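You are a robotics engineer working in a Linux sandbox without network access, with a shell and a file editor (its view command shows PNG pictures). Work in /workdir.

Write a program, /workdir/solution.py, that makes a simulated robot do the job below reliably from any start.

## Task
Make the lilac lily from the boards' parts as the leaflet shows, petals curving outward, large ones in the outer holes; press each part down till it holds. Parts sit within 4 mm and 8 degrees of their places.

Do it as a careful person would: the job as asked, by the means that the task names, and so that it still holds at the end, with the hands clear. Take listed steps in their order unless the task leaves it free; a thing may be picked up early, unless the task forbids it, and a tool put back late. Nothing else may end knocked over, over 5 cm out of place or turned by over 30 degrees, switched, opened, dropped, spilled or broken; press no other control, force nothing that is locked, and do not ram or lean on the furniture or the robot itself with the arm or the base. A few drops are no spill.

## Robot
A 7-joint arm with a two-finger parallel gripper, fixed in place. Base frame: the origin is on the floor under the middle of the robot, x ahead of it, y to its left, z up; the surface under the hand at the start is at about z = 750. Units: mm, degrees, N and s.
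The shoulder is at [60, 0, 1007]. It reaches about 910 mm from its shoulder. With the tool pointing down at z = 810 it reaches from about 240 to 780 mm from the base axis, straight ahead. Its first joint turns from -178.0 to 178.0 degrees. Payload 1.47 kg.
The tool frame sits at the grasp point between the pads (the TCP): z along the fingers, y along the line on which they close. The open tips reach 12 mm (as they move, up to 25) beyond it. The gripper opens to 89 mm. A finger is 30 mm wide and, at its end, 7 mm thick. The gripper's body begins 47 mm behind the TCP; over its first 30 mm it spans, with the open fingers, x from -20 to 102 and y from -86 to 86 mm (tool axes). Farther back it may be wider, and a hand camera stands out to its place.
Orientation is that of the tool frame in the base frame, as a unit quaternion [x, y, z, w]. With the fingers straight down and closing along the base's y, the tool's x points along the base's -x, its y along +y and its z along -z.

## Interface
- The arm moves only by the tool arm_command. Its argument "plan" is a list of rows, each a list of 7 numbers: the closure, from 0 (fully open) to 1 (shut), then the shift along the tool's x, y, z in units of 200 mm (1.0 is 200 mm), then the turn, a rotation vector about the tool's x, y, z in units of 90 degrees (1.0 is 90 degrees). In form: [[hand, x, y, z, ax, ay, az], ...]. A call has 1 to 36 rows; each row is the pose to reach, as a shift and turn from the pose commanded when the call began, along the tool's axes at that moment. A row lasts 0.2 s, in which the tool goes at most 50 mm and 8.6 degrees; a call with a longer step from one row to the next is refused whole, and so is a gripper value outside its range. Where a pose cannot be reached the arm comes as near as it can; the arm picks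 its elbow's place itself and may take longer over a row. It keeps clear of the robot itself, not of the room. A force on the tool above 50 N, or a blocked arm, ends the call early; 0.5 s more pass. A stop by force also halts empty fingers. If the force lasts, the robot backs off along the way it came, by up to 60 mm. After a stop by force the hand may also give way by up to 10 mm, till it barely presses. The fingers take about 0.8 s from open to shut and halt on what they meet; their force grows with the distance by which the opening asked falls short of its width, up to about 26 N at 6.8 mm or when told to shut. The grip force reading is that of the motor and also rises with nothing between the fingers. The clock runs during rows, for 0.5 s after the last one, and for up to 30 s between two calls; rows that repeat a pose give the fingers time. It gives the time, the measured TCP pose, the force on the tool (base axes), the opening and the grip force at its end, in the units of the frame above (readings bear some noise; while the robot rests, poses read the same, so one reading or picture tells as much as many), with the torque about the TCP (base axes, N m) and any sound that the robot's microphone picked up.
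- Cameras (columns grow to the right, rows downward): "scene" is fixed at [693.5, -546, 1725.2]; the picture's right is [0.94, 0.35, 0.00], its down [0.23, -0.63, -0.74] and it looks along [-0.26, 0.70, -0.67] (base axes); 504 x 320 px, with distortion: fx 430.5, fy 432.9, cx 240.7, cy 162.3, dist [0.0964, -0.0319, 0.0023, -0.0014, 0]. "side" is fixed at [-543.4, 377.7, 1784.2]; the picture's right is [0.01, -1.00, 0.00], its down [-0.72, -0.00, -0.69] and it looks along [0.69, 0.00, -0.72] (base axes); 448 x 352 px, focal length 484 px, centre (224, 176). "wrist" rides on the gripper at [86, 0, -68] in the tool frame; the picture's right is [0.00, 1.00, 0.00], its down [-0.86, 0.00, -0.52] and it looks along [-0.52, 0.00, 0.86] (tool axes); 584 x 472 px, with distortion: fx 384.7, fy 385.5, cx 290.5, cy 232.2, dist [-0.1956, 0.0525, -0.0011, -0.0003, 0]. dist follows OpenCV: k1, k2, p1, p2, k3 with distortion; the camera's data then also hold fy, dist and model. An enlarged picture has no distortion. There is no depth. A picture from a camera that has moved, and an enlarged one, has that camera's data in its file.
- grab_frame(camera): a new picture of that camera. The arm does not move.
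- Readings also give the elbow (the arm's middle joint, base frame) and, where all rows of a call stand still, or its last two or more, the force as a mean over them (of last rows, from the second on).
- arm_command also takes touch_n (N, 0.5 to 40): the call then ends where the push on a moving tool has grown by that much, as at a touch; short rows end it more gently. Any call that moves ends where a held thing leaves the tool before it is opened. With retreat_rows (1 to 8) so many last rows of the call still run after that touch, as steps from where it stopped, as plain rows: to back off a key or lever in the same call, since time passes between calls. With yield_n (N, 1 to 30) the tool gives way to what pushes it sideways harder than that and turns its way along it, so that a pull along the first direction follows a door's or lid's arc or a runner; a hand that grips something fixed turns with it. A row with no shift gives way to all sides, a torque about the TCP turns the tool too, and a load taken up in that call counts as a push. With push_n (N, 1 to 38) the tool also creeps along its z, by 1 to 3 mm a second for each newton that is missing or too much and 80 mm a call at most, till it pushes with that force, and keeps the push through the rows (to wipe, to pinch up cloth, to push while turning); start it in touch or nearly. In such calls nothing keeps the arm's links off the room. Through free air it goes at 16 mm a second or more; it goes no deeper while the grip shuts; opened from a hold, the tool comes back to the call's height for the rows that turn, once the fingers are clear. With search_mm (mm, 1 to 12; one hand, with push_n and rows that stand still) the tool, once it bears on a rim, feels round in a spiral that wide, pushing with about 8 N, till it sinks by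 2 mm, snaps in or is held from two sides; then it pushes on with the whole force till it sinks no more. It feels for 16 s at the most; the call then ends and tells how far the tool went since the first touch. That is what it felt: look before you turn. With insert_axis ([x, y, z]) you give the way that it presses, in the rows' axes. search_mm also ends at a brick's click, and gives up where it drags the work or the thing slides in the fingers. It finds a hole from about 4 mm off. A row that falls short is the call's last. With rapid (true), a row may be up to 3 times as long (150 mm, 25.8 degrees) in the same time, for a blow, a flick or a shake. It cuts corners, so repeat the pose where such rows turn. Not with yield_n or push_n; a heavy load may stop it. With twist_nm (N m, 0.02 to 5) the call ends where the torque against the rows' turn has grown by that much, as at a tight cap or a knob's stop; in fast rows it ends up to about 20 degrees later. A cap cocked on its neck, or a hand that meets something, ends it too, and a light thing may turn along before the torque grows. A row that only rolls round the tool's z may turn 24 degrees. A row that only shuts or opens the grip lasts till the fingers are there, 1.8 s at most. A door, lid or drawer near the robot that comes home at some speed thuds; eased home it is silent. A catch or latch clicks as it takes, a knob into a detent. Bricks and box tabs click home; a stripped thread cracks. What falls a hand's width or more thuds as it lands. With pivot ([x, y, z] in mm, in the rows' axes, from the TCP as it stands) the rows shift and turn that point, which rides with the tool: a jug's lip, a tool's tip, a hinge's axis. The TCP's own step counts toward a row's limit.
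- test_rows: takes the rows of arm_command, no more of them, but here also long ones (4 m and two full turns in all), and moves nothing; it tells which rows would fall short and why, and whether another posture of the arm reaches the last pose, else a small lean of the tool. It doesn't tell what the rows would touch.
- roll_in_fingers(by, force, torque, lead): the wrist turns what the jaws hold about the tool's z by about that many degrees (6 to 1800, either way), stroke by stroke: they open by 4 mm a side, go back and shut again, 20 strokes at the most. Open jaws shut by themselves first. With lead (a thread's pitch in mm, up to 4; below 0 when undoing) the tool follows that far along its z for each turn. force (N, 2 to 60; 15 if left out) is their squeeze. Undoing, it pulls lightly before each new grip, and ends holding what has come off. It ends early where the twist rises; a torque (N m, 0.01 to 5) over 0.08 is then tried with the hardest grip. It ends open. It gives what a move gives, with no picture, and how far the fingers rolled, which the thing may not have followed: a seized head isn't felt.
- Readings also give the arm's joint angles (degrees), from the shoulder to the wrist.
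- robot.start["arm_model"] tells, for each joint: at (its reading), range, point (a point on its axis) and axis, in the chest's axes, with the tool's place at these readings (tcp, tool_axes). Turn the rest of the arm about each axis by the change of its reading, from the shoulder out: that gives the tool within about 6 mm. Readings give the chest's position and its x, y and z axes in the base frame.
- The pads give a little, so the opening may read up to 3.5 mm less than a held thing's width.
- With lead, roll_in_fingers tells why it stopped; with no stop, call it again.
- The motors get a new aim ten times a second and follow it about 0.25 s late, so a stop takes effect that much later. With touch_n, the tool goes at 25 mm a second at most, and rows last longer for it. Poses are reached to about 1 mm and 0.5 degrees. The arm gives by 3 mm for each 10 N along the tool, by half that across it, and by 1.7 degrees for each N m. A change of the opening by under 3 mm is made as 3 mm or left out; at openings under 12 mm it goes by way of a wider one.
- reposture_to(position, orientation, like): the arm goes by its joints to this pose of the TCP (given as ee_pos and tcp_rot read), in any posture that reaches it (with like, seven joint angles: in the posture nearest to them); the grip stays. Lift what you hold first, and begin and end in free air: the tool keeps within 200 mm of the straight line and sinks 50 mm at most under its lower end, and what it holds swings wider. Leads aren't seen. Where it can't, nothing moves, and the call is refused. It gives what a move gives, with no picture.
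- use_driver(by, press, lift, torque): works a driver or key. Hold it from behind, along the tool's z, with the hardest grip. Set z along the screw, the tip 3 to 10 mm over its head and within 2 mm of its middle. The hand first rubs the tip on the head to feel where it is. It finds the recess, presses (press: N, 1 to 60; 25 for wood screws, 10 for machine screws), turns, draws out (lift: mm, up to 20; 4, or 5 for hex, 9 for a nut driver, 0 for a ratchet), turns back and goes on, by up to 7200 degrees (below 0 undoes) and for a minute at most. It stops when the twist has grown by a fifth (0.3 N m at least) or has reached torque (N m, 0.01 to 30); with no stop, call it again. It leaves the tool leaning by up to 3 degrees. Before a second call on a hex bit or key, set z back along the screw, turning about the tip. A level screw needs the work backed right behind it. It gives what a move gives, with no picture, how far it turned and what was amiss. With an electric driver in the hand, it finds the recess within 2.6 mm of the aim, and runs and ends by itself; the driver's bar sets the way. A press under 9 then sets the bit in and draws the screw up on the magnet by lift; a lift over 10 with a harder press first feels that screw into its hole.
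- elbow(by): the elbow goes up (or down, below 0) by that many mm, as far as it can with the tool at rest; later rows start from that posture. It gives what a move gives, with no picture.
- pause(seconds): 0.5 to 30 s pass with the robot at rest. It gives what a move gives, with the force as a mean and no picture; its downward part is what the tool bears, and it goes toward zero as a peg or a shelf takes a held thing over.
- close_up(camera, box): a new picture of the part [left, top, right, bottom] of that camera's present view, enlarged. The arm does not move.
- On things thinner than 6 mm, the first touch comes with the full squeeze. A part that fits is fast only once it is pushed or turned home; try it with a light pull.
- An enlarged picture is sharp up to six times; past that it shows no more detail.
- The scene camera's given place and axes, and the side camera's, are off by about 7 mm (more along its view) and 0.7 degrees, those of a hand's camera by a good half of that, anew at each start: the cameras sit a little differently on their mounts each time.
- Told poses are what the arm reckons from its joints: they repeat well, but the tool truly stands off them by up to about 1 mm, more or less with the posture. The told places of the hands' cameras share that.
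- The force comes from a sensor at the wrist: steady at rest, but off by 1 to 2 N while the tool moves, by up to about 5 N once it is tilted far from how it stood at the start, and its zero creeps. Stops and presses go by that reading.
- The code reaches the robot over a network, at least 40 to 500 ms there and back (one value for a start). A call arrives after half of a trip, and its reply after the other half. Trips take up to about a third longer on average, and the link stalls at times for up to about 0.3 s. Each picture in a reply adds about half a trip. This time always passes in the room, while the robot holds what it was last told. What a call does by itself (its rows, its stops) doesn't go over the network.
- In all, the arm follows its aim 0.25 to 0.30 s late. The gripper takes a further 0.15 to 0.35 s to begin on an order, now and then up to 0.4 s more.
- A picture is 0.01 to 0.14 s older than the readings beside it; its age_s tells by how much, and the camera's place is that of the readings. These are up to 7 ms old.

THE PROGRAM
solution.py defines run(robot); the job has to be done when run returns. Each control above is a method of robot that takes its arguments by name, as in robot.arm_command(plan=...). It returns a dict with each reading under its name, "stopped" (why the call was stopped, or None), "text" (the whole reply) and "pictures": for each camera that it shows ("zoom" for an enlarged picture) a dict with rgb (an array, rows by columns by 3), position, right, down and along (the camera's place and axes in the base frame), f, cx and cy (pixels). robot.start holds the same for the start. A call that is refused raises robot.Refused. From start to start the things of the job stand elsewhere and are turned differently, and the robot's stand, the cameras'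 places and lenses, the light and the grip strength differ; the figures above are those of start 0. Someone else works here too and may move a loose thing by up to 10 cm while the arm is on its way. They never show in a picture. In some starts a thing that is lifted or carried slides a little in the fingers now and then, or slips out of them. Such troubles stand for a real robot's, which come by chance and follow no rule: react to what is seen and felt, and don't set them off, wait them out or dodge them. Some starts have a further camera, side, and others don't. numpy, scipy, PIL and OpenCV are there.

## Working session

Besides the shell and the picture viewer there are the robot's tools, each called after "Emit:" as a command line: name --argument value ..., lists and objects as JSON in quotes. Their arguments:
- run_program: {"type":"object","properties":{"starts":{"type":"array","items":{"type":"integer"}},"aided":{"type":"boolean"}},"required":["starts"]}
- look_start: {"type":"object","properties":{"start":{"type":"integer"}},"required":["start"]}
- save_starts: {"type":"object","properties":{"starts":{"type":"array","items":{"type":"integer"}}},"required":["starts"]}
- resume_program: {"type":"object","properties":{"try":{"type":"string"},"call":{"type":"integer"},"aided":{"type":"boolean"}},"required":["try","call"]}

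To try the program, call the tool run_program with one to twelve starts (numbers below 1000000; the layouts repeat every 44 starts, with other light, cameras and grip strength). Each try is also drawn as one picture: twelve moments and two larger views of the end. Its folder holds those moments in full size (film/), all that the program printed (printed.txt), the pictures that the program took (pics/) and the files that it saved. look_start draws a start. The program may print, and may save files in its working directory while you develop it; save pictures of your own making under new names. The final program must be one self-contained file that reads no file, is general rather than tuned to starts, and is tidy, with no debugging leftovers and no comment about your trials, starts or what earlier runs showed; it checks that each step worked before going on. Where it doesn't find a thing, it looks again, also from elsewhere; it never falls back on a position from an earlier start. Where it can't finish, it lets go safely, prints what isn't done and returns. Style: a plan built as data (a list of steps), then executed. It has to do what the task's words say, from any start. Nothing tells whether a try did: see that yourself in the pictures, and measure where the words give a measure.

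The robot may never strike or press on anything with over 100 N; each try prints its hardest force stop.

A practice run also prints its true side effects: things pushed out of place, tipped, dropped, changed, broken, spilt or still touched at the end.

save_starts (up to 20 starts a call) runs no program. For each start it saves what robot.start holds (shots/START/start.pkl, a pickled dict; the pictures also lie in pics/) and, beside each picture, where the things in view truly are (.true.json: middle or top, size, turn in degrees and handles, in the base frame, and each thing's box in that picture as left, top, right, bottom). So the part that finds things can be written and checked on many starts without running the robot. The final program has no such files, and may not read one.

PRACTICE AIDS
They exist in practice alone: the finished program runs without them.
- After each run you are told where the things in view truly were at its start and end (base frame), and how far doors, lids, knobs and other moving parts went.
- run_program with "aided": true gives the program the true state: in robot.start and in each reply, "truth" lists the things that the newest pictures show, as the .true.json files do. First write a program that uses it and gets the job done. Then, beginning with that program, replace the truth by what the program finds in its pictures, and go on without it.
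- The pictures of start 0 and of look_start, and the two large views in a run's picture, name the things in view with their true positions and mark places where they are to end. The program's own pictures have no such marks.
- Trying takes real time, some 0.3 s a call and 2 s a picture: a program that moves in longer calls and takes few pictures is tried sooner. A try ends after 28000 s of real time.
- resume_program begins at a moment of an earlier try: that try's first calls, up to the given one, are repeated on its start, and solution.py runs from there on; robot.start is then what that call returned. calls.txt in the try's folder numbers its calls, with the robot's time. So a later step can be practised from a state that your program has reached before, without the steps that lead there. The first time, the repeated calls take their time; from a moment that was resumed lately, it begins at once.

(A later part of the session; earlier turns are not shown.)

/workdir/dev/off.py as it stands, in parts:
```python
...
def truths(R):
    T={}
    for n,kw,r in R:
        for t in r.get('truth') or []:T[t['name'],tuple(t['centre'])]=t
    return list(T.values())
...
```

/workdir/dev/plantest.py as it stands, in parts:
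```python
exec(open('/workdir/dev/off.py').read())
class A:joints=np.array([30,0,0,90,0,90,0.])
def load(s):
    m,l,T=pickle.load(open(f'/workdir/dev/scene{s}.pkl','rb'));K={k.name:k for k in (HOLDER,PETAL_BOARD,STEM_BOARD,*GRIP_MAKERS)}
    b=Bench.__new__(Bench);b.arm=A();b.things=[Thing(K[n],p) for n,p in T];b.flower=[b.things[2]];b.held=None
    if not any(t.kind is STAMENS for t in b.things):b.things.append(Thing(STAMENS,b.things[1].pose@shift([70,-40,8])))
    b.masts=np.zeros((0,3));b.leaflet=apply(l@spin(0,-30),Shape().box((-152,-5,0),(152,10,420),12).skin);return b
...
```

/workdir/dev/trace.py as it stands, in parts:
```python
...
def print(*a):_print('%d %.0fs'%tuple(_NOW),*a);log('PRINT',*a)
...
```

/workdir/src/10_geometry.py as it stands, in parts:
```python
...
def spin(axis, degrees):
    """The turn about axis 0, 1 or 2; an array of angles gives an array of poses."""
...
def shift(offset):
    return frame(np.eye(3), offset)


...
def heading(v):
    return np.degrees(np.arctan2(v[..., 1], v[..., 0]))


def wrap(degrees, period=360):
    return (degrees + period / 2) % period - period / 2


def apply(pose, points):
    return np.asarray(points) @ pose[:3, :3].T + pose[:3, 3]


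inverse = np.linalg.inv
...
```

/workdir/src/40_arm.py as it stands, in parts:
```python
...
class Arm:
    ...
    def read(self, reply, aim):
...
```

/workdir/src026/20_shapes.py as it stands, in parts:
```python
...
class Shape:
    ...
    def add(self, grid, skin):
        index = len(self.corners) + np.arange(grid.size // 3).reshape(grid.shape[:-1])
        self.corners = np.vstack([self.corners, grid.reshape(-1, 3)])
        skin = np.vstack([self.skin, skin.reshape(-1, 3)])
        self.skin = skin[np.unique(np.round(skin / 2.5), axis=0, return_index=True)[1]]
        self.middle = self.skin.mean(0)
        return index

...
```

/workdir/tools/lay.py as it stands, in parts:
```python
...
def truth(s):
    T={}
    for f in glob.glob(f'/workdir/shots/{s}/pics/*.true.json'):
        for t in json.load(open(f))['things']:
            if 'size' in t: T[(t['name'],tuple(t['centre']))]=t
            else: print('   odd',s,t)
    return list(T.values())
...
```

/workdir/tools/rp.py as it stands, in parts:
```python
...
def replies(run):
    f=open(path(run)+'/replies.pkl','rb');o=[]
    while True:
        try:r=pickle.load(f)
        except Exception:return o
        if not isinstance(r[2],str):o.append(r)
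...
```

Emit:
run_program --starts '[19,23,7,13]' --aided true

```text
start 19: the program ran to its end; ended at 587 s after 593 calls; force stops 0; side effects: none; picture: runs/027_start19/film.png
truly, at the start (base frame, mm): iron stem holder middle [392.0, -174.0, 775.0], turned 23.0 degrees; green leaf pair middle [460.0, -493.0, 770.0], turned 21.0 degrees; large lily petal middle [422.0, 202.0, 760.0], turned -90.0 degrees; large lily petal middle [383.0, 90.0, 796.0], turned -90.0 degrees; large lily petal middle [383.0, 15.0, 796.0], turned -90.0 degrees; small lily petal middle [262.0, 165.0, 761.0], turned 170.0 degrees; small lily petal middle [316.0, 226.0, 757.0], turned -152.0 degrees; small lily petal middle [247.0, 70.0, 753.0], turned 6.0 degrees; taped lily stem middle [449.0, -340.0, 828.0], turned -99.0 degrees; green lily calyx middle [281.0, -400.0, 769.0], turned -28.0 degrees; white lily stamen bunch middle [352.0, -483.0, 811.0], turned -99.0 degrees; stem board middle [403.0, -420.0, 768.0], turned -99.0 degrees; lily leaflet middle [631.0, -64.0, 926.0], turned -91.0 degrees; lilac pipe cleaner middle [762.0, -264.0, 778.0]; lilac pipe cleaner middle [762.0, -261.0, 768.0]; lilac pipe cleaner middle [766.0, -259.0, 774.0]
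truly, at the end (base frame, mm): iron stem holder middle [392.0, -175.0, 775.0], turned 23.0 degrees; green leaf pair middle [392.0, -175.0, 857.0], turned 31.0 degrees; large lily petal middle [367.0, -133.0, 955.0], turned 31.0 degrees; large lily petal middle [369.0, -217.0, 955.0], turned 151.0 degrees; large lily petal middle [441.0, -173.0, 955.0], turned -87.0 degrees; small lily petal middle [405.0, -151.0, 961.0], turned -28.0 degrees; small lily petal middle [406.0, -198.0, 961.0], turned -148.0 degrees; small lily petal middle [500.0, 125.0, 753.0], turned 94.0 degrees; taped lily stem middle [392.0, -175.0, 840.0], turned -98.0 degrees; green lily calyx middle [392.0, -175.0, 915.0], turned 31.0 degrees; white lily stamen bunch middle [352.0, -484.0, 811.0], turned -99.0 degrees; petal board middle [334.0, 87.0, 763.0], turned -92.0 degrees; green floral tape roll middle [510.0, 345.0, 756.0], turned -90.0 degrees; lily leaflet middle [631.0, -64.0, 926.0], turned -91.0 degrees; pink pipe cleaner flower middle [615.0, 140.0, 765.0], turned 68.0 degrees; yellow pipe cleaner flower middle [604.0, 281.0, 769.0], turned -86.0 degrees
466 453s small petal: there is no way to it
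583 579s there is nowhere to put the small petal
588 587s Not done: small petal, stamen bunch

start 23: the program ran to its end; ended at 1304 s after 1185 calls; force stops 1, the hardest at 50 N; side effects: desk lamp was pushed out of place; picture: runs/027_start23/film.png
truly, at the start (base frame, mm): iron stem holder middle [429.0, -143.0, 775.0], turned 35.0 degrees; green leaf pair middle [463.0, -503.0, 760.0], turned -9.0 degrees; large lily petal middle [233.0, 183.0, 757.0], turned 167.0 degrees; large lily petal middle [424.0, 194.0, 763.0], turned -1.0 degrees; large lily petal middle [414.0, 31.0, 760.0], turned 29.0 degrees; small lily petal middle [260.0, 285.0, 753.0], turned -151.0 degrees; small lily petal middle [391.0, 64.0, 778.0], turned -99.0 degrees; small lily petal middle [267.0, 25.0, 759.0], turned -94.0 degrees; taped lily stem middle [422.0, -279.0, 828.0], turned -83.0 degrees; green lily calyx middle [291.0, -334.0, 769.0], turned -81.0 degrees; white lily stamen bunch middle [367.0, -443.0, 811.0], turned -83.0 degrees; petal board middle [365.0, 118.0, 763.0], turned -86.0 degrees; lily leaflet middle [705.0, -2.0, 926.0], turned -88.0 degrees; stem board middle [399.0, -369.0, 768.0], turned -83.0 degrees
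truly, at the end (base frame, mm): iron stem holder middle [429.0, -143.0, 775.0], turned 35.0 degrees; green leaf pair middle [429.0, -143.0, 857.0], turned -11.0 degrees; large lily petal middle [475.0, -128.0, 955.0], turned -71.0 degrees; large lily petal middle [392.0, -112.0, 955.0], turned 50.0 degrees; large lily petal middle [419.0, -191.0, 955.0], turned 168.0 degrees; small lily petal middle [435.0, -117.0, 961.0], turned -13.0 degrees; small lily petal middle [449.0, -161.0, 961.0], turned -131.0 degrees; small lily petal middle [404.0, -153.0, 961.0], turned 114.0 degrees; taped lily stem middle [429.0, -143.0, 840.0], turned -89.0 degrees; green lily calyx middle [429.0, -143.0, 915.0], turned -72.0 degrees; white lily stamen bunch middle [514.0, 202.0, 765.0], turned -126.0 degrees; green floral tape roll middle [510.0, 395.0, 756.0], turned -90.0 degrees; yellow pipe cleaner flower middle [604.0, 331.0, 769.0], turned -86.0 degrees; pink pipe cleaner flower middle [605.0, 221.0, 769.0], turned -86.0 degrees; pliers middle [548.0, 498.0, 758.0], turned -80.0 degrees; spare glue stick middle [475.0, 520.0, 753.0], turned -86.0 degrees
406 433s large petal: the fingers met something
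644 689s small petal: it sits askew in the fingers
699 758s small petal: the arm was stopped on its way
700 761s small petal: the arm was stopped on its way
701 765s small petal: the arm was stopped on its way
702 769s small petal: the arm was stopped on its way
703 772s small petal: the arm was stopped on its way
704 776s small petal: the arm was stopped on its way
705 780s small petal: the arm was stopped on its way
706 784s small petal: the arm was stopped on its way
707 787s small petal: the arm was stopped on its way
723 804s small petal: the fingers met something
983 1059s stamen bunch: it sits askew in the fingers
1081 1167s stamen bunch: it sits askew in the fingers
1119 1214s stamen bunch: the fingers met something
1181 1304s time limit

start 7: the program ran to its end; ended at 883 s after 635 calls; force stops 0; side effects: none; picture: runs/027_start7/film.png
truly, at the start (base frame, mm): iron stem holder middle [562.0, 430.0, 775.0], turned 154.0 degrees; green leaf pair middle [631.0, 150.0, 770.0], turned -40.0 degrees; large lily petal middle [142.0, 507.0, 761.0], turned 118.0 degrees; large lily petal middle [323.0, 439.0, 771.0], turned -94.0 degrees; large lily petal middle [211.0, 630.0, 757.0], turned 178.0 degrees; small lily petal middle [397.0, 314.0, 753.0], turned -86.0 degrees; small lily petal middle [226.0, 361.0, 768.0], turned 57.0 degrees; small lily petal middle [189.0, 422.0, 755.0], turned 42.0 degrees; taped lily stem middle [537.0, 227.0, 828.0], turned -40.0 degrees; green lily calyx middle [753.0, 201.0, 769.0], turned 15.0 degrees; white lily stamen bunch middle [610.0, 70.0, 811.0], turned -40.0 degrees; petal board middle [278.0, 464.0, 763.0], turned -46.0 degrees
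truly, at the end (base frame, mm): iron stem holder middle [562.0, 430.0, 775.0], turned 154.0 degrees; green leaf pair middle [562.0, 430.0, 857.0], turned -30.0 degrees; large lily petal middle [514.0, 430.0, 955.0], turned 90.0 degrees; large lily petal middle [587.0, 472.0, 955.0], turned -30.0 degrees; large lily petal middle [586.0, 387.0, 955.0], turned -151.0 degrees; small lily petal middle [550.0, 454.0, 961.0], turned 27.0 degrees; small lily petal middle [502.0, 297.0, 755.0], turned -112.0 degrees; small lily petal middle [529.0, 204.0, 768.0], turned -55.0 degrees; taped lily stem middle [562.0, 430.0, 840.0], turned -40.0 degrees; green lily calyx middle [562.0, 430.0, 915.0], turned -30.0 degrees; white lily stamen bunch middle [375.0, 495.0, 819.0], turned -33.0 degrees; petal board middle [283.0, 470.0, 763.0], turned -46.0 degrees
144 206s calyx: it is not in the fingers
358 489s large petal: its seat has been moved
425 572s small petal: there is no way to it
472 635s small petal: there is no way to it
472 635s small petal: there is no way to it
569 774s small petal: it could not be lined up
577 783s small petal: it could not be lined up
584 790s small petal: it could not be lined up
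601 814s small petal: it is not in the fingers
634 865s small petal: there is no way to it
634 865s small petal: there is no way to it
634 865s small petal: there is no way to it
634 865s small petal: there is no way to it
634 865s small petal: there is no way to it
634 865s small petal: there is no way to it
634 865s small petal: there is no way to it
634 865s small petal: there is no way to it
634 865s small petal: there is no way to it
634 865s small petal: there is no way to it
634 865s small petal: there is no way to it
634 865s small petal: there is no way to it
634 865s small petal: there is no way to it
634 865s small petal: there is no way to it
634 865s small petal: there is no way to it
634 865s small petal: there is no way to it
634 865s small petal: there is no way to it
634 865s small petal: there is no way to it
634 865s small petal: there is no way to it
634 865s the small petal could not be put in its place
635 882s Not done: small petal, small petal, stamen bunch

start 13: the program ran to its end; ended at 562 s after 505 calls; force stops 0; side effects: none; picture: runs/027_start13/film.png
truly, at the start (base frame, mm): iron stem holder middle [533.0, 323.0, 775.0], turned -33.0 degrees; green leaf pair middle [696.0, 111.0, 770.0], turned 78.0 degrees; large lily petal middle [211.0, 475.0, 774.0], turned 123.0 degrees; large lily petal middle [281.0, 467.0, 796.0], turned -46.0 degrees; large lily petal middle [340.0, 433.0, 765.0], turned -116.0 degrees; small lily petal middle [134.0, 447.0, 763.0], turned -103.0 degrees; small lily petal middle [382.0, 351.0, 753.0], turned -39.0 degrees; small lily petal middle [268.0, 328.0, 757.0], turned -127.0 degrees; taped lily stem middle [612.0, 134.0, 828.0], turned -40.0 degrees; green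 lily calyx middle [512.0, 118.0, 773.0], turned -132.0 degrees; white lily stamen bunch middle [683.0, -24.0, 811.0], turned -40.0 degrees; stem board middle [656.0, 52.0, 768.0], turned -40.0 degrees
truly, at the end (base frame, mm): iron stem holder middle [526.0, 313.0, 775.0], turned -19.0 degrees; green leaf pair middle [525.0, 312.0, 857.0], turned 87.0 degrees; large lily petal middle [502.0, 270.0, 955.0], turned 151.0 degrees; large lily petal middle [574.0, 314.0, 955.0], turned -88.0 degrees; large lily petal middle [501.0, 355.0, 955.0], turned 30.0 degrees; small lily petal middle [539.0, 289.0, 961.0], turned -150.0 degrees; small lily petal middle [382.0, 351.0, 753.0], turned -39.0 degrees; small lily petal middle [276.0, 326.0, 757.0], turned -125.0 degrees; taped lily stem middle [526.0, 313.0, 840.0], turned -28.0 degrees; green lily calyx middle [526.0, 313.0, 915.0], turned -90.0 degrees; white lily stamen bunch middle [682.0, -18.0, 811.0], turned -42.0 degrees; lily leaflet middle [613.0, 546.0, 926.0], turned -47.0 degrees
truly, parts that move: glue gun switch turns from -12 (shut) to 12 (open) degrees: 12 at the start, 12 to 12 on the way, 12 at the end
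86 91s leaf pair: it did not find the hole
238 247s large petal: it did not find the hole
317 351s large petal: there is no way to it
504 538s small petal: there is no way to it
504 538s small petal: there is no way to it
504 538s small petal: there is no way to it
504 538s small petal: there is no way to it
504 538s small petal: there is no way to it
504 538s small petal: there is no way to it
504 538s small petal: there is no way to it
504 538s small petal: there is no way to it
504 538s small petal: there is no way to it
504 538s small petal: there is no way to it
504 538s small petal: there is no way to it
504 538s small petal: there is no way to it
504 538s small petal: there is no way to it
504 538s small petal: there is no way to it
504 538s small petal: there is no way to it
504 538s small petal: there is no way to it
504 538s small petal: there is no way to it
504 538s small petal: there is no way to it
504 538s small petal: there is no way to it
504 538s small petal: there is no way to it
504 538s small petal: there is no way to it
504 538s small petal: there is no way to it
504 538s small petal: there is no way to it
504 538s small petal: there is no way to it
504 538s the small petal could not be put in its place
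505 562s Not done: small petal, small petal, stamen bunch
```

```bash
cd /workdir; python tools/tr.py '027*' | cut -c1-230 | uniq -f1 | grep -v "no way to it$"
```

```text
== 027_start13
26 stem c7 up[2 2 100] h[0 0 135] w6.0 t2: 6.1/26.6 m.89 [0 -1 0 0 1 -1] |42 HOME press SNAP F11@53 => T up[0 0 100] ***67.8s
61 leaf c12 up[-1 0 100] h[0 0 30] w14.0 t1: 11.5/1.9 m.84 [0 0 0 0 0 0] |77 HOME !86 leaf pair: it did not find the hole |89 HOME => T up[0 1 100] ***107.2s
104 calyx c34 up[-80 60 1] h[-10 6 35] w45.9 t30: 45.6/27.5 m.53 [0 0 0 0 2 1] |123 HOME press SNAP F12@134 => T up[-1 -1 100] ***142.4s
142 large c15 up[0 -6 100] h[0 29 76] w37.3 t4: 17.3/27.0 m.79 [-1 0 1 -1 0 0] |161 HOME press SNAP F11@172 => T up[1 -2 100] ***182.7s
180 large c61 up[68 -40 62] h[14 25 62] w13.3 t21: 5.1/26.8 m.90 [-4 -2 -5 1 16 -2] |196 REST => F up[92 -24 31]
207 large c69 up[-91 -24 34] h[-24 30 67] w13.3 t30: 5.1/26.3 m.83 [1 -2 -3 -5 1 6] |228 STAND press !238 large petal: it did not find the hole |241 STAND 5.1/26.4 m.75 [-1 -1 -5 -6 4 5] SEARCH => T up[-3 -12 99]
257 large c14 up[-3 -12 99] h[0 22 72] w37.3 t7: 17.6/25.1 m.81 [-1 0 1 -1 0 -2] |274 HOME press SNAP F10@285 => T up[1 1 100] ***313.4s
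293 large c39 up[92 -24 31] h[19 13 49] w11.5 t6: 4.8/26.5 m [0 0 0 0 0 0] |309 REST => F up[93 -21 31]
317 large c75 up[93 -21 31] h[15 36 68] w13.2 t26: 6.1/27.3 m.84 [-1 0 -2 0 2 -2] |336 REST => F up[92 -23 31]
357 large c93 up[92 -23 31] h[14 38 69] w14.8 t37: 6.1/27.2 m.82 [1 0 -2 -3 -5 -1] |374 STAND => F up[7 -16 99]
389 large c13 up[7 -16 99] h[0 22 72] w37.3 t10: 17.6/25.3 m.79 [-1 -2 1 0 1 1] |407 HOME press SNAP F11@418 => T up[0 -1 100] ***460.8s
426 small c70 up[-100 -2 5] h[-24 12 71] w11.0 t23: 4.0/26.0 m.75 [0 -1 -1 -1 0 6] |445 STAND => T up[-5 -15 99]
463 small c54 up[-5 -15 99] h[0 7 90] w27.1 t7: 12.8/27.9 m.83 [0 -1 0 0 0 2] |481 HOME press SNAP F10@496 => T up[0 1 100] ***537.6s
504 small c272 up[-83 -52 20] h[-17 13 72] w12.5 t37: !504 small petal: there is no way to it !504 the small petal could not be put in its place !505 Not done: small petal, small petal, stamen bunch
== 027_start19
26 stem c10 up[2 2 100] h[0 0 135] w6.0 t2: 5.9/25.2 m.90 [0 0 -1 0 0 2] |42 HOME press SNAP => T up[0 0 100] ***66.9s
60 leaf c13 up[0 1 100] h[0 0 30] w14.0 t1: 12.4/1.1 m.76 [0 -1 0 -1 0 0] |76 HOME => T up[0 -1 100] ***96.5s
91 calyx c10 up[0 0 100] h[0 0 42] w45.9 t0: 45.9/25.5 m.79 [0 0 0 1 0 0] |108 HOME press SNAP F11@119 => T up[-1 1 100] ***125.7s
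127 large c19 up[0 -6 100] h[0 29 76] w37.3 t4: 17.7/26.1 m.89 [0 -2 2 1 0 1] |144 HOME press SNAP F7@155 => T up[2 0 100] ***157.9s
163 large c22 up[0 -6 100] h[0 29 76] w37.3 t4: 17.7/26.2 m.85 [0 -1 1 0 0 -1] |181 HOME press SNAP F7@192 => T up[0 0 100] ***195.7s
199 large c56 up[-89 -37 28] h[-14 25 62] w13.3 t38: 5.3/24.2 m.90 [-2 -1 2 -1 1 2] |216 STAND => T up[-2 -11 99]
231 large c15 up[-2 -11 99] h[0 22 78] w37.3 t6: 17.7/25.9 m.92 [0 -1 1 1 0 0] |248 HOME press SNAP F7@259 => T up[-1 -1 100] ***262.3s
267 small c66 up[-77 -54 33] h[-19 10 67] w11.6 t24: 4.3/23.8 m.79 [-4 0 -2 -3 7 4] |285 REST => F up[-95 -24 20]
304 small c64 up[-95 -24 20] h[-17 15 73] w11.7 t22: 5.6/25.0 m.86 [3 -1 1 -2 -1 6] |322 REST => F up[-64 -71 30]
341 small c89 up[-64 -71 30] h[-14 9 64] w11.6 t30: 4.3/24.3 m.89 [6 -1 0 0 -11 -1] |360 STAND => T up[3 -15 99]
375 small c52 up[3 -15 99] h[0 10 91] w27.1 t21: 13.3/25.8 m.90 [0 1 1 -1 0 -1] |393 HOME press SNAP F8@408 => T up[1 3 100] ***402.4s
416 small c52 up[-98 -16 6] h[-24 6 57] w11.7 t23: 4.3/24.5 m [0 0 0 0 0 0] |431 REST => F up[-89 -37 28]
439 small c53 up[-89 -37 28] h[-15 4 53] w9.7 t22: 4.3/23.9 m.88 [-5 -1 -3 -1 13 1] |455 REST => F up[-84 -50 21]
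466 small c85 up[-84 -50 21] h[-19 14 72] w12.5 t36: 4.7/24.8 m.90 [2 0 -4 0 -10 4] |484 STAND => T up[7 -5 100]
499 small c54 up[7 -5 100] h[0 5 86] w27.1 t27: 12.7/25.9 m.87 [-1 0 1 -1 1 0] |518 HOME press SNAP => T up[1 1 100] ***525.4s
540 small c102 up[-49 -81 32] h[-21 -1 67] w8.6 t56: F9@551 F9@552 4.0/23.4 m [0 0 0 0 0 0] |559 REST => F up[-82 -52 21]
567 small c80 up[-82 -52 21] h[-19 7 61] w10.6 t30: 4.3/24.0 m.76 [0 0 -1 -3 -1 4] !583 there is nowhere to put the small petal !588 Not done: small petal, stamen bunch
== 027_start23
26 stem c9 up[2 2 100] h[0 0 134] w5.8 t2: 6.1/26.8 m.91 [0 1 0 0 0 -1] |42 HOME press SNAP F9@53 => T up[0 0 100] ***65.5s
61 leaf c94 up[0 -97 25] h[50 -22 38] w8.6 t38: 3.6/25.3 m [0 0 0 0 0 0] |74 REST => F up[11 -34 93]
90 leaf c112 up[0 98 19] h[-39 23 19] w9.0 t16: 7.2/6.7 m.71 [-1 -3 0 -5 3 -10] |107 HOME => T up[0 0 100] ***137.4s
122 calyx c8 up[2 -1 100] h[0 0 42] w45.9 t1: 45.6/27.4 m.78 [0 1 0 0 0 0] |141 HOME press SNAP F11@152 => T up[0 2 100] ***173.2s
160 large c66 up[-98 -13 17] h[-24 30 67] w13.3 t33: 4.8/26.1 m.89 [-1 1 -1 -5 4 6] |179 STAND 4.8/26.1 m.73 [-1 1 -2 -6 -1 7] press => T up[-2 -16 99]
195 large c10 up[-2 -16 99] h[0 22 78] w37.3 t9: 17.3/28.4 m.88 [0 2 1 0 0 0] |213 HOME press SNAP F9@224 => T up[0 0 100] ***240.8s
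231 large c40 up[-83 -31 46] h[-26 -4 43] w7.7 t0: 4.0/25.5 m [0 0 0 0 0 0] |245 REST => F up[-68 -52 52]
253 large c68 up[-68 -52 52] h[-14 19 57] w12.6 t28: 4.8/26.2 m.76 [-6 1 -6 -2 20 1] |270 REST => F up[-96 -23 14]
281 large c67 up[-96 -23 14] h[-14 31 66] w13.9 t41: 5.1/26.3 m.75 [0 1 0 1 -1 2] |301 STAND 5.1/26.9 m.80 [0 2 2 -3 -1 3] press => T up[-6 -15 99]
321 large c13 up[-6 -15 99] h[0 29 76] w37.3 t9: 17.3/27.3 m.92 [0 1 1 1 0 1] |339 HOME press SNAP F8@350 => T up[1 0 100] ***375.8s
358 large c52 up[-92 -24 32] h[-15 13 50] w12.2 t29: 5.1/26.7 m [0 0 0 0 0 0] |372 REST => F up[-82 -40 42]
388 large c61 up[-82 -40 42] h[-14 25 62] w13.3 t33: !406 large petal: the fingers met something
406 large c81 up[-81 -40 42] h[-14 19 57] w12.6 t29: 4.8/25.6 m.91 [5 1 -6 2 -14 -3] |425 STAND => F up[11 3 99]
449 large c107 up[15 78 -61] h[14 11 0] w6.5 t56: 2.5/24.2 m [0 0 0 0 0 0] |465 REST => F up[88 -33 34]
481 large c66 up[96 -25 -9] h[14 19 57] w12.6 t48: 5.1/26.5 m.71 [0 -2 -1 0 0 -2] |499 STAND => T up[4 -17 98]
514 large c25 up[4 -17 98] h[0 36 80] w37.3 t10: 17.3/27.7 m.90 [0 -1 1 1 0 1] |531 HOME 17.3/28.5 m.82 [0 2 1 2 -1 3] press SNAP F10@542 => T up[2 1 100] ***593.1s
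550 small c62 up[-83 -51 22] h[-17 10 66] w11.6 t31: 4.4/26.2 m.85 [-1 0 1 -3 0 6] |568 STAND => T up[-2 -9 100]
583 small c56 up[-2 -9 100] h[0 7 90] w27.1 t10: 12.7/28.4 m.91 [0 2 1 0 0 0] |601 HOME press SNAP => T up[0 -2 100] ***666.3s
623 small c81 up[0 97 -25] h[0 25 84] w27.1 t44: 12.7/28.2 m.92 [1 2 1 2 0 -4] |641 STAND !644 small petal: it sits askew in the fingers |647 REST => F up[5 49 87]
663 small c81 up[9 78 -62] h[12 12 -6] w5.9 t38: 2.9/24.7 m [0 0 0 0 0 0] |682 REST => F up[50 87 -7]
698 small c69 up[0 97 -25] h[13 46 84] w11.7 t30: !699 small petal: the arm was stopped on its way
699 small c69 up[0 97 -25] h[13 46 84] w11.7 t30: !700 small petal: the arm was stopped on its way
700 small c69 up[0 97 -25] h[13 46 84] w11.7 t30: !701 small petal: the arm was stopped on its way
701 small c69 up[0 97 -25] h[13 46 84] w11.7 t30: !702 small petal: the arm was stopped on its way
702 small c68 up[0 97 -25] h[13 46 84] w11.7 t30: !703 small petal: the arm was stopped on its way
703 small c68 up[0 97 -25] h[13 46 84] w11.7 t30: !704 small petal: the arm was stopped on its way
704 small c68 up[0 97 -25] h[13 46 84] w11.7 t30: !705 small petal: the arm was stopped on its way
705 small c68 up[0 97 -25] h[13 46 84] w11.7 t30: !706 small petal: the arm was stopped on its way
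706 small c68 up[0 97 -25] h[13 46 84] w11.7 t30: !707 small petal: the arm was stopped on its way
707 small c68 up[0 97 -25] h[13 46 84] w11.7 t30: !723 small petal: the fingers met something
723 small c145 up[0 97 -25] h[0 39 79] w26.1 t15: 12.3/28.1 m.70 [0 1 1 -1 -2 -2] |741 STAND 12.3/28.1 m.81 [1 2 0 3 -3 -3] => T up[1 -10 100]
755 small c53 up[1 -10 100] h[0 5 86] w27.1 t24: 12.7/27.9 m.91 [-1 0 0 0 0 0] |774 HOME press SNAP F9@789 => T up[0 -2 100] ***878.4s
797 small c73 up[-97 -17 20] h[-25 13 61] w14.2 t38: 2.9/24.5 m [0 0 0 0 0 0] |811 REST => F up[-73 -62 27]
827 small c62 up[-73 -62 27] h[-15 10 65] w11.6 t30: 5.1/26.8 m.52 [1 -1 -3 -1 0 2] |844 STAND => T up[0 -11 99]
859 small c63 up[0 -11 99] h[0 7 90] w27.1 t8: 12.7/28.2 m.91 [1 3 0 1 0 -2] |876 STAND => T up[3 -3 100]
891 small c60 up[3 -3 100] h[0 16 93] w27.1 t2: 12.7/28.0 m.94 [0 3 1 2 0 -3] |907 STAND => T up[1 -9 100]
922 small c65 up[1 -9 100] h[0 8 94] w27.1 t25: 12.7/28.2 m.92 [0 2 1 -1 0 1] |940 HOME 12.7/28.2 m.82 [-1 0 0 3 2 4] press SNAP => T up[0 3 100] ***1038.0s
961 stamen c26 up[0 0 100] h[0 0 105] w19.8 t0: 19.9/28.4 m.42 [1 0 1 0 0 -1] |980 HOME !983 stamen bunch: it sits askew in the fingers |988 REST => F up[4 2 100]
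1020 stamen c67 up[-63 78 6] h[-16 16 108] w20.0 t32: 21.3/28.8 m.44 [1 0 -1 0 2 5] |1037 STAND => T up[-5 -1 100]
1060 stamen c24 up[-5 -1 100] h[-3 -2 104] w19.8 t12: 20.7/28.4 m.44 [-1 -1 1 -1 1 -2] |1078 HOME !1081 stamen bunch: it sits askew in the fingers |1086 REST => F up[-54 -19 82]
1102 stamen c50 up[-77 58 28] h[-9 5 99] w19.8 t20: !1119 stamen bunch: the fingers met something
1136 stamen c34 up[-94 -22 24] h[-17 -4 45] w5.1 t0: 5.5/26.5 m [0 0 0 0 0 0] |1149 REST => T up[-97 -23 6]
1157 stamen c62 up[-97 -23 6] h[-21 -4 99] w21.7 t25: 23.6/28.0 m [0 0 0 0 0 0] |1172 REST => F up[-98 -20 -9]
1180 stamen c62 up[-98 -20 -9] h[-22 -6 108] w19.8 t41: !1181 time limit
== 027_start7
26 stem c9 up[2 2 100] h[0 0 135] w6.0 t2: 6.1/26.7 m.88 [0 0 0 0 0 3] |42 HOME press SNAP F13@53 F8@54 => T up[0 0 100] ***86.7s
62 leaf c51 up[0 -2 100] h[68 3 35] w20.4 t0: 13.1/27.5 m [0 0 0 0 0 0] |77 REST => F up[5 -2 100]
88 leaf c14 up[5 -2 100] h[0 0 30] w14.0 t3: LEFT 12.5/1.1 m.83 [0 -1 0 2 1 -3] |104 HOME press => T up[0 -1 100] ***167.9s
120 calyx c16 up[-2 0 100] h[-1 3 41] w45.9 t15: !144 calyx: it is not in the fingers
144 calyx c21 up[-75 -8 65] h[-4 0 41] w46.0 t34: 46.1/27.8 m.64 [2 -1 -2 -2 -2 0] |160 HOME press SNAP F17@171 F11@172 => T up[0 -1 100] ***254.8s
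180 large c49 up[-95 -23 21] h[-14 19 57] w12.6 t34: 5.1/25.9 m.76 [0 -1 3 -3 -6 4] |200 STAND => T up[-2 -12 99]
223 large c14 up[-2 -12 99] h[0 29 76] w37.3 t7: 17.3/27.8 m.87 [0 -1 1 0 0 -1] |239 HOME 17.3/27.8 m.83 [1 0 2 -5 0 -3] press SNAP F11@250 F7@251 => T up[0 0 100] ***359.3s
259 large c53 up[-91 -25 33] h[-14 19 57] w12.6 t28: 5.1/26.1 m.75 [-1 -1 2 -3 -3 3] |277 STAND press 4.8/26.4 m.64 [-2 0 2 -4 -4 0] => T up[-3 -4 100]
296 large c22 up[-3 -4 100] h[0 29 76] w37.3 t3: 17.3/27.9 m.87 [0 0 1 -1 1 -2] |314 HOME press SNAP F10@325 => T up[0 -2 100] ***457.7s
333 large c64 up[-74 -33 59] h[-20 22 60] w12.6 t16: 4.5/26.0 m.85 [-3 -2 4 -3 -2 9] |351 STAND !358 large petal: its seat has been moved |361 STAND 4.5/26.7 m.81 [-2 -2 4 -6 -2 7] => T up[-2 -12 99]
379 large c17 up[-2 -12 99] h[0 26 76] w37.3 t8: 17.3/27.6 m.81 [0 0 2 -2 -1 -3] |397 HOME 17.3/27.6 m.70 [-1 -1 -1 -2 2 -2] press SNAP F11@408 F8@409 => T up[2 -2 100] ***572.5s
425 small c55 up[90 -40 19] h[19 10 67] w11.6 t32: 4.8/26.6 m.82 [-1 1 -4 2 5 -2] |442 STAND 4.8/26.6 m.87 [-7 0 -4 -1 11 -1] => F up[3 -3 100]
472 small c84 up[-83 -51 21] h[-15 4 50] w9.2 t17: 3.8/26.0 m.77 [-2 1 2 0 3 1] |490 STAND => T up[0 -3 100]
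505 small c54 up[0 -3 100] h[0 7 90] w27.1 t13: 12.8/28.1 m.91 [0 0 0 -1 0 0] |524 HOME press SNAP F11@539 => T up[-1 1 100] ***735.3s
548 small c64 up[1 97 -25] h[9 48 87] w10.8 t38: 3.5/25.4 m [0 0 0 0 0 0] |564 REST !569 small petal: it could not be lined up |572 REST !577 small petal: it could not be lined up |579 REST !584 small petal: it could not be lined 
601 small c72 up[1 97 -24] h[12 45 86] w9.9 t30: F11@611 3.5/25.2 m [0 0 0 0 0 0] |617 REST => F up[49 22 84]
634 small c145 up[90 -39 20] h[19 16 74] w11.7 t26: !634 small petal: there is no way to it !634 the small petal could not be put in its place !635 Not done: small petal, small petal, stamen bunch
```

View /workdir/runs/027_start23/film.png

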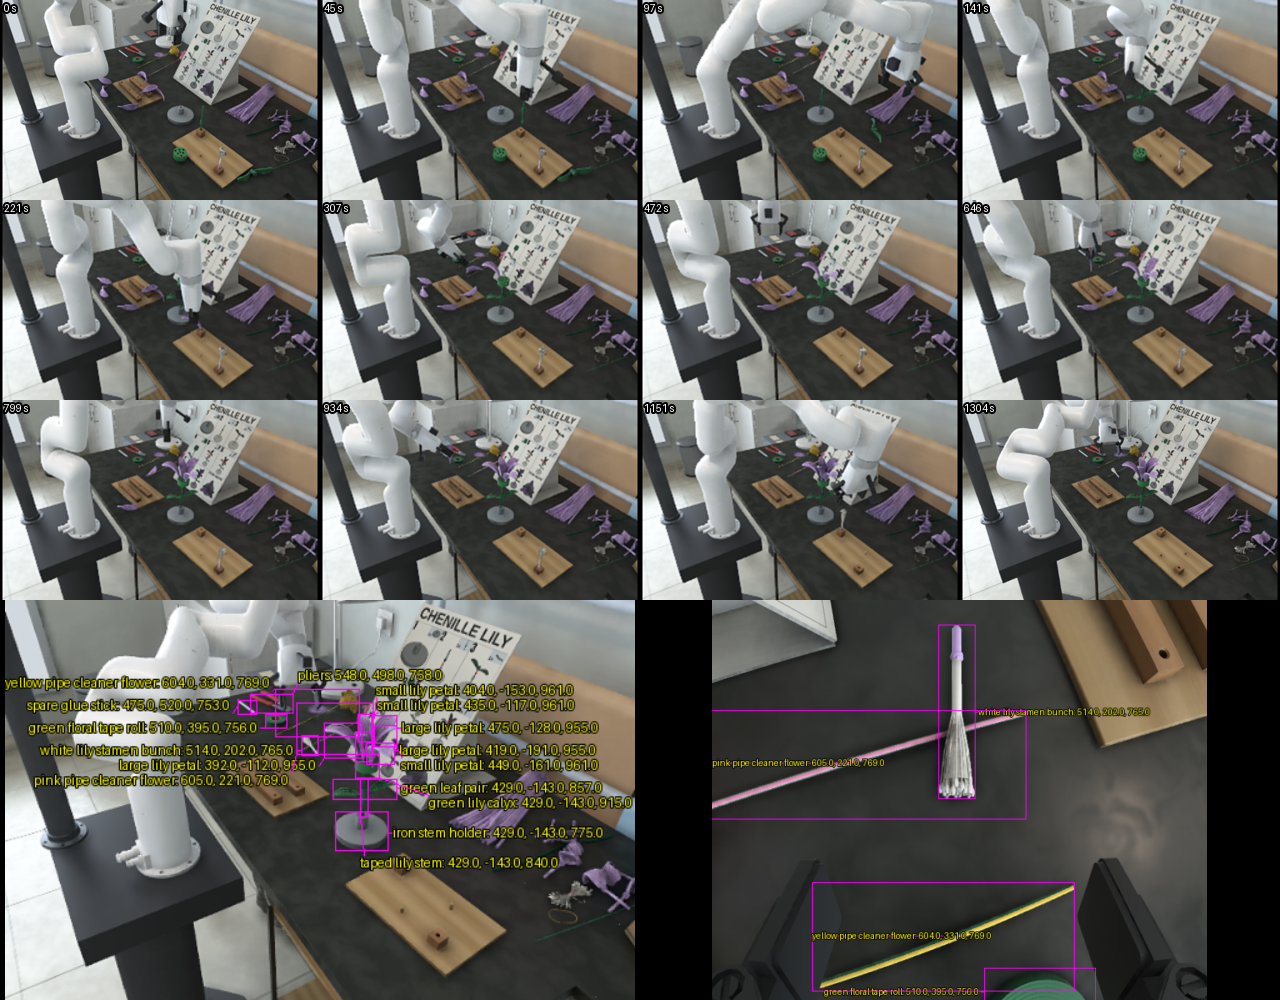

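```bash
cd /workdir; grep -n -i "stopped\|refused" runs/027_start23/log.txt | grep -v rows | cut -c1-260 | head -20; cat tools/lay.py | head -30; ls shots/23 shots/23/pics; python -c "
import json
for c in ('scene','side'):
  T=json.load(open('/workdir/shots/23/pics/000_%s.true.json'%c))
  T=T if isinstance(T,list) else T['things']
  print([t['name'] for t in T]); print([t for t in T if 'lamp' in t['name']])
"
```

```text
277: 268  285.9   ! refused reposture_to it found no way there; nothing moved [ 23.9  13.2  -2.1 134.1 103.6  24.4 -32. ] from [ 34.7  20.7   0.6 113.4 -33.3  57.5 123.2]
654: 639  681.9   ! refused reposture_to it found no way there; nothing moved [ 63.7  -3.2   3.9 147.6 -61.7  72.4 -34. ] from [ 45.9  32.7 -46.5 107.1  16.2  95.3 164.8]
714: 699  757.6 PRINT small petal: the arm was stopped on its way
717: 700  761.3 PRINT small petal: the arm was stopped on its way
720: 701  765.0 PRINT small petal: the arm was stopped on its way
723: 702  768.7 PRINT small petal: the arm was stopped on its way
726: 703  772.3 PRINT small petal: the arm was stopped on its way
729: 704  776.0 PRINT small petal: the arm was stopped on its way
732: 705  779.6 PRINT small petal: the arm was stopped on its way
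735: 706  783.5 PRINT small petal: the arm was stopped on its way
738: 707  787.3 PRINT small petal: the arm was stopped on its way
765: 738  819.6   ! refused reposture_to it found no way there; nothing moved [ 87.   18.4  -6.6 139.8 -66.3  99.9 159.9] from [25.6 32.2  2.6 92.  -1.7 70.7  1.9]
1064:1035 1120.6   ! refused reposture_to it found no way there; nothing moved [-79.7  -7.3  20.4 145.3  81.1  55.   46. ] from [ -45.1   17.8    0.1  120.8   49.8   38.8 -118. ]
import json,pickle,glob,sys
import numpy as np
def truth(s):
    T={}
    for f in glob.glob(f'/workdir/shots/{s}/pics/*.true.json'):
        for t in json.load(open(f))['things']:
            if 'size' in t: T[(t['name'],tuple(t['centre']))]=t
            else: print('   odd',s,t)
    return list(T.values())
if __name__=='__main__':
  for s in range(30):
    d=pickle.load(open(f'shots/{s}/start.pkl','rb'))
    T=truth(s)
    g=lambda n:[t for t in T if n in t['name']]
    f=lambda n:' '.join('(%d,%d,%d y%d t%d)'%(*t['centre'],t['yaw'],t['tilt']) for t in g(n))
    print(s,np.round(d['ee_pos']),d['chest position'][2],'side' in d['pictures'],'H',f('holder'),'C',f('calyx'),'L',f('leaf pair'),'LF',f('leaflet'))
    print('      L',[(t['tilt'],int(t['centre'][2])) for t in g('large')],'S',[(t['tilt'],int(t['centre'][2])) for t in g('small')], set(tuple(t['size']) for t in g('lily petal')), d['pictures']['scene']['position'],d['pictures']['scene']['f'],d['pictures']['wrist']['f'])
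shots/23:
pics
start.pkl

shots/23/pics:
000_scene.json
000_scene.png
000_scene.true.json
000_side.json
000_side.png
000_side.true.json
000_wrist.json
000_wrist.png
000_wrist.true.json
['iron stem holder', 'green leaf pair', 'large lily petal', 'large lily petal', 'large lily petal', 'small lily petal', 'small lily petal', 'small lily petal', 'taped lily stem', 'green lily calyx', 'white lily stamen bunch', 'petal board', 'lily leaflet', 'stem board']
[]
['iron stem holder', 'green leaf pair', 'large lily petal', 'large lily petal', 'large lily petal', 'small lily petal', 'small lily petal', 'small lily petal', 'taped lily stem', 'green lily calyx', 'white lily stamen bunch', 'petal board', 'lily leaflet', 'stem board']
[]
```

```bash
cd /workdir && sed -n 711,718p runs/027_start23/log.txt | cut -c1-260; cat > dev/clutter.py <<'E'
exec(open('/workdir/dev/off.py').read())
import collections
from lay import truth
out=collections.defaultdict(list)
runs={}
for d in sorted(glob.glob('/workdir/runs/0*')):runs.setdefault(int(d.split('start')[1]),[]).append(d.split('/')[-1])
for s in range(30):
    T={t['name']:t for t in truth(s)}
    L,R=np.array(T['petal board']['centre']),np.array(T['stem board']['centre'])
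    row=shift((L+R)/2*[1,1,0])@spin(2,heading(R-L))
    A=list(truth(s))
    for r in runs.get(s,[]):
        if r[:3] in('016','017','027'):
            try:A+=truths(replies(r)[:700])
            except Exception as e:pass
    seen=set()
    for t in A:
        if t['name'] in seen or 'size' not in t:continue
        seen.add(t['name']);out[t['name']].append(np.r_[s,apply(inverse(row),t['centre']),t['size'],wrap(t.get('yaw',0)-heading(R-L))])
for k,v in out.items():
    v=np.array(v);print('%-32s n%2d'%(k,len(v)),'x %4.0f..%4.0f y %4.0f..%4.0f z %.0f'%(v[:,1].min(),v[:,1].max(),v[:,2].min(),v[:,2].max(),v[:,3].max()),'size',v[0,4:7],'yaw %.0f..%.0f'%(v[:,7].min(),v[:,7].max()))
E
OMP_NUM_THREADS=1 python dev/clutter.py
```

```text
 698  752.5 < inspect False [ -6.   -4.2  -0.6   1.6   2.9 -43.8] up [49.5 86.6 -7.4] 
 698  752.5 < choose_pick small petal@[458.9 209.9 763.2] err[-1.3  0.7 -0.4] tilt 105/105 yaw 116/116 cost 69/34 up [ -0.2  96.7 -25.3] hold [12.8 45.5 84. ] z [-27.5 -94.4 -18.4] w 11.7 open 26 tilt 30 cpu 2.5
 699  757.6   . swing [ 42.2  32.1  -1.9  84.4 -18.3  76.5  24.5] dq 74 dt 5.1 off 42 the arm was blocked (hand on something outside); the commanded pose is now the measured one
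 699  757.6 PRINT small petal: the arm was stopped on its way
 699  757.6 < choose_pick small petal@[458.9 209.9 763.2] err[-1.3  0.7 -0.4] tilt 105/105 yaw 116/116 cost 69/34 up [ -0.2  96.7 -25.3] hold [12.8 45.5 84. ] z [-27.5 -94.4 -18.4] w 11.7 open 26 tilt 30 cpu 2.6
 700  761.3   . swing [ 42.4  33.5  -2.7  81.3 -17.1  78.1  28.5] dq 42 dt 3.7 off 38 the arm was blocked; the commanded pose is now the measured one
 700  761.3 PRINT small petal: the arm was stopped on its way
 700  761.3 < choose_pick small petal@[458.9 209.9 763.2] err[-1.3  0.7 -0.4] tilt 105/105 yaw 116/116 cost 69/34 up [ -0.2  96.7 -25.3] hold [12.8 45.5 84. ] z [-27.5 -94.4 -18.4] w 11.7 open 26 tilt 30 cpu 2.6Traceback (most recent call last):
  File "/workdir/dev/clutter.py", line 9, in <module>
    L,R=np.array(T['petal board']['centre']),np.array(T['stem board']['centre'])
                                                      ~^^^^^^^^^^^^^^
KeyError: 'stem board'
```

```bash
cd /workdir && sed -i "s/^    L,R=np/    if 'stem board' not in T or 'petal board' not in T:continue\n    L,R=np/" dev/clutter.py && OMP_NUM_THREADS=1 python dev/clutter.py; cat tools/mont.py; python tools/mont.py view/m.png 4 0.8 $(for s in 1 2 3 5 8 9 11 12 14 15 16 18 20 21 22 23; do echo shots/$s/pics/000_scene.png; done)
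```

```text
   odd 10 {'name': 'lilac pipe cleaner', 'centre': [812.0, -114.0, 778.0], 'corners': [[957.0, -75.0, 779.0], [957.0, -75.0, 779.0], [664.0, -140.0, 772.0], [664.0, -140.0, 772.0]], 'top_z': 781.0, 'box': [277, 291, 328, 439]}
   odd 10 {'name': 'tan rubber band', 'centre': [651.0, -401.0, 751.0], 'corners': [[673.0, -403.0, 751.0], [639.0, -383.0, 751.0], [630.0, -397.0, 751.0], [660.0, -419.0, 751.0]], 'top_z': 751.0, 'box': [53, 254, 78, 284]}
   odd 10 {'name': 'lilac pipe cleaner', 'centre': [812.0, -111.0, 768.0], 'corners': [[958.0, -74.0, 768.0], [958.0, -74.0, 768.0], [663.0, -132.0, 767.0], [663.0, -132.0, 767.0]], 'top_z': 770.0, 'box': [284, 288, 300, 371]}
   odd 10 {'name': 'lilac pipe cleaner', 'centre': [812.0, -114.0, 778.0], 'corners': [[957.0, -75.0, 779.0], [957.0, -75.0, 779.0], [664.0, -140.0, 772.0], [664.0, -140.0, 772.0]], 'top_z': 781.0, 'box': [97, 273, 120, 352]}
   odd 10 {'name': 'tan rubber band', 'centre': [651.0, -401.0, 751.0], 'corners': [[673.0, -403.0, 751.0], [639.0, -383.0, 751.0], [630.0, -397.0, 751.0], [660.0, -419.0, 751.0]], 'top_z': 751.0, 'box': [15, 239, 34, 254]}
   odd 10 {'name': 'lilac pipe cleaner', 'centre': [812.0, -111.0, 768.0], 'corners': [[958.0, -74.0, 768.0], [958.0, -74.0, 768.0], [663.0, -132.0, 767.0], [663.0, -132.0, 767.0]], 'top_z': 770.0, 'box': [108, 274, 124, 322]}
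   odd 10 {'name': 'lilac pipe cleaner', 'centre': [812.0, -114.0, 778.0], 'corners': [[957.0, -75.0, 779.0], [957.0, -75.0, 779.0], [664.0, -140.0, 772.0], [664.0, -140.0, 772.0]], 'top_z': 781.0, 'box': [155, 74, 194, 86]}
   odd 10 {'name': 'tan rubber band', 'centre': [651.0, -401.0, 751.0], 'corners': [[673.0, -403.0, 751.0], [639.0, -383.0, 751.0], [630.0, -397.0, 751.0], [660.0, -419.0, 751.0]], 'top_z': 751.0}
   odd 10 {'name': 'lilac pipe cleaner', 'centre': [812.0, -111.0, 768.0], 'corners': [[958.0, -74.0, 768.0], [958.0, -74.0, 768.0], [663.0, -132.0, 767.0], [663.0, -132.0, 767.0]], 'top_z': 770.0, 'box': [158, 78, 194, 89]}
   odd 19 {'name': 'lilac pipe cleaner', 'centre': [762.0, -264.0, 778.0], 'corners': [[907.0, -225.0, 779.0], [907.0, -225.0, 779.0], [614.0, -290.0, 772.0], [614.0, -290.0, 772.0]], 'top_z': 781.0, 'box': [286, 295, 338, 449]}
   odd 19 {'name': 'lilac pipe cleaner', 'centre': [762.0, -261.0, 768.0], 'corners': [[908.0, -224.0, 768.0], [908.0, -224.0, 768.0], [613.0, -282.0, 767.0], [613.0, -282.0, 767.0]], 'top_z': 770.0, 'box': [293, 290, 308, 372]}
   odd 19 {'name': 'lilac pipe cleaner', 'centre': [766.0, -259.0, 774.0], 'corners': [[911.0, -220.0, 773.0], [911.0, -220.0, 773.0], [618.0, -283.0, 773.0], [618.0, -283.0, 773.0]], 'top_z': 775.0, 'box': [293, 298, 341, 447]}
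   odd 19 {'name': 'lilac pipe cleaner', 'centre': [762.0, -264.0, 778.0], 'corners': [[907.0, -225.0, 779.0], [907.0, -225.0, 779.0], [614.0, -290.0, 772.0], [614.0, -290.0, 772.0]], 'top_z': 781.0}
   odd 19 {'name': 'lilac pipe cleaner', 'centre': [762.0, -261.0, 768.0], 'corners': [[908.0, -224.0, 768.0], [908.0, -224.0, 768.0], [613.0, -282.0, 767.0], [613.0, -282.0, 767.0]], 'top_z': 770.0}
   odd 19 {'name': 'lilac pipe cleaner', 'centre': [766.0, -259.0, 774.0], 'corners': [[911.0, -220.0, 773.0], [911.0, -220.0, 773.0], [618.0, -283.0, 773.0], [618.0, -283.0, 773.0]], 'top_z': 775.0}
   odd 19 {'name': 'lilac pipe cleaner', 'centre': [762.0, -264.0, 778.0], 'corners': [[907.0, -225.0, 779.0], [907.0, -225.0, 779.0], [614.0, -290.0, 772.0], [614.0, -290.0, 772.0]], 'top_z': 781.0, 'box': [351, 143, 389, 192]}
   odd 19 {'name': 'lilac pipe cleaner', 'centre': [762.0, -261.0, 768.0], 'corners': [[908.0, -224.0, 768.0], [908.0, -224.0, 768.0], [613.0, -282.0, 767.0], [613.0, -282.0, 767.0]], 'top_z': 770.0}
   odd 19 {'name': 'lilac pipe cleaner', 'centre': [766.0, -259.0, 774.0], 'corners': [[911.0, -220.0, 773.0], [911.0, -220.0, 773.0], [618.0, -283.0, 773.0], [618.0, -283.0, 773.0]], 'top_z': 775.0, 'box': [350, 144, 386, 191]}
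   odd 27 {'name': 'tan rubber band', 'centre': [651.0, -451.0, 751.0], 'corners': [[673.0, -453.0, 751.0], [639.0, -433.0, 751.0], [630.0, -447.0, 751.0], [660.0, -469.0, 751.0]], 'top_z': 751.0, 'box': [87, 264, 112, 293]}
   odd 27 {'name': 'lilac pipe cleaner', 'centre': [812.0, -164.0, 778.0], 'corners': [[957.0, -125.0, 779.0], [957.0, -125.0, 779.0], [664.0, -190.0, 772.0], [664.0, -190.0, 772.0]], 'top_z': 781.0, 'box': [304, 298, 347, 438]}
   odd 27 {'name': 'tan rubber band', 'centre': [651.0, -451.0, 751.0], 'corners': [[673.0, -453.0, 751.0], [639.0, -433.0, 751.0], [630.0, -447.0, 751.0], [660.0, -469.0, 751.0]], 'top_z': 751.0}
   odd 27 {'name': 'lilac pipe cleaner', 'centre': [812.0, -164.0, 778.0], 'corners': [[957.0, -125.0, 779.0], [957.0, -125.0, 779.0], [664.0, -190.0, 772.0], [664.0, -190.0, 772.0]], 'top_z': 781.0, 'box': [157, 128, 186, 139]}
   odd 27 {'name': 'tan rubber band', 'centre': [651.0, -451.0, 751.0], 'corners': [[673.0, -453.0, 751.0], [639.0, -433.0, 751.0], [630.0, -447.0, 751.0], [660.0, -469.0, 751.0]], 'top_z': 751.0, 'box': [417, 206, 434, 215]}
   odd 27 {'name': 'lilac pipe cleaner', 'centre': [812.0, -164.0, 778.0], 'corners': [[957.0, -125.0, 779.0], [957.0, -125.0, 779.0], [664.0, -190.0, 772.0], [664.0, -190.0, 772.0]], 'top_z': 781.0, 'box': [346, 108, 380, 157]}
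iron stem holder                 n 7 x    4..  46 y    2.. 148 z 775 size [110. 110.  50.] yaw -49..125
green leaf pair                  n 7 x  198.. 401 y  -46.. 114 z 770 size [137.  23.  25.] yaw -39..170
large lily petal                 n 7 x -353..-274 y -127..  87 z 796 size [37. 73. 77.] yaw -107..111
small lily petal                 n 7 x -418..-150 y -115..  96 z 757 size [27. 42. 88.] yaw -175..176
taped lily stem                  n 7 x  132.. 173 y   29..  51 z 828 size [ 12.  12. 140.] yaw -12..3
green lily calyx                 n 7 x  133.. 416 y -105.. 150 z 777 size [46. 46. 38.] yaw -113..152
white lily stamen bunch          n 7 x  288.. 316 y  -54.. -37 z 811 size [ 22.  21. 105.] yaw -12..3
petal board                      n 7 x -250..-219 y    0..   0 z 763 size [240. 150.  26.] yaw -12..6
stem board                       n 7 x  219.. 250 y    0..   0 z 768 size [240. 150.  36.] yaw -12..3
lily leaflet                     n 6 x -124.. -60 y  331.. 381 z 926 size [280. 243. 352.] yaw -9..-1
white stamen bunch               n 3 x  369.. 392 y  241.. 254 z 757 size [35. 76. 14.] yaw -7..-4
green stem wire                  n 3 x  422.. 445 y  225.. 237 z 751 size [ 35. 248.   3.] yaw -7..-4
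green floral tape roll           n 3 x -510..-490 y  164.. 221 z 756 size [62. 62. 12.] yaw -7..-4
spare glue stick                 n 3 x -637..-618 y  138.. 202 z 753 size [100.   7.   7.] yaw -3..0
pliers                           n 2 x -610..-593 y  209.. 229 z 758 size [173.  40.  16.] yaw 5..6
pink pipe cleaner flower         n 3 x -339..-314 y  250.. 299 z 769 size [ 75.  78. 271.] yaw -1..2
yellow pipe cleaner flower       n 1 x -440..-440 y  253.. 253 z 769 size [ 75.  78. 271.] yaw 0..0
large lilac petal                n 1 x  404.. 404 y  303.. 303 z 766 size [94. 41. 36.] yaw -5..-5
small lilac petal                n 1 x  308.. 308 y  292.. 292 z 763 size [42. 93. 26.] yaw -4..-4
tan rubber band                  n 1 x  403.. 403 y  187.. 187 z 751 size [3. 4. 2.] yaw -4..-4
lilac offcut                     n 1 x  234.. 234 y  361.. 361 z 755 size [13. 55. 15.] yaw -3..-3
bud vase                         n 1 x -359..-359 y  469.. 469 z 825 size [ 69.  69. 150.] yaw -4..-4
import cv2,sys,numpy as np
# usage: mont.py out cols scale files...
out,cols,sc=sys.argv[1],int(sys.argv[2]),float(sys.argv[3])
ims=[cv2.imread(f) for f in sys.argv[4:]]
H=max(i.shape[0] for i in ims);W=max(i.shape[1] for i in ims)
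o=[]
for i,f in zip(ims,sys.argv[4:]):
    c=np.zeros((H,W,3),np.uint8);c[:i.shape[0],:i.shape[1]]=i
    c=cv2.resize(c,None,fx=sc,fy=sc,interpolation=cv2.INTER_AREA if sc<1 else cv2.INTER_CUBIC)
    cv2.putText(c,f.split('/')[-1][:-4],(3,12),0,0.4,(0,255,255),1)
    o.append(c)
while len(o)%cols:o.append(np.zeros_like(o[0]))
cv2.imwrite(out,np.vstack([np.hstack(o[i:i+cols]) for i in range(0,len(o),cols)]))
```

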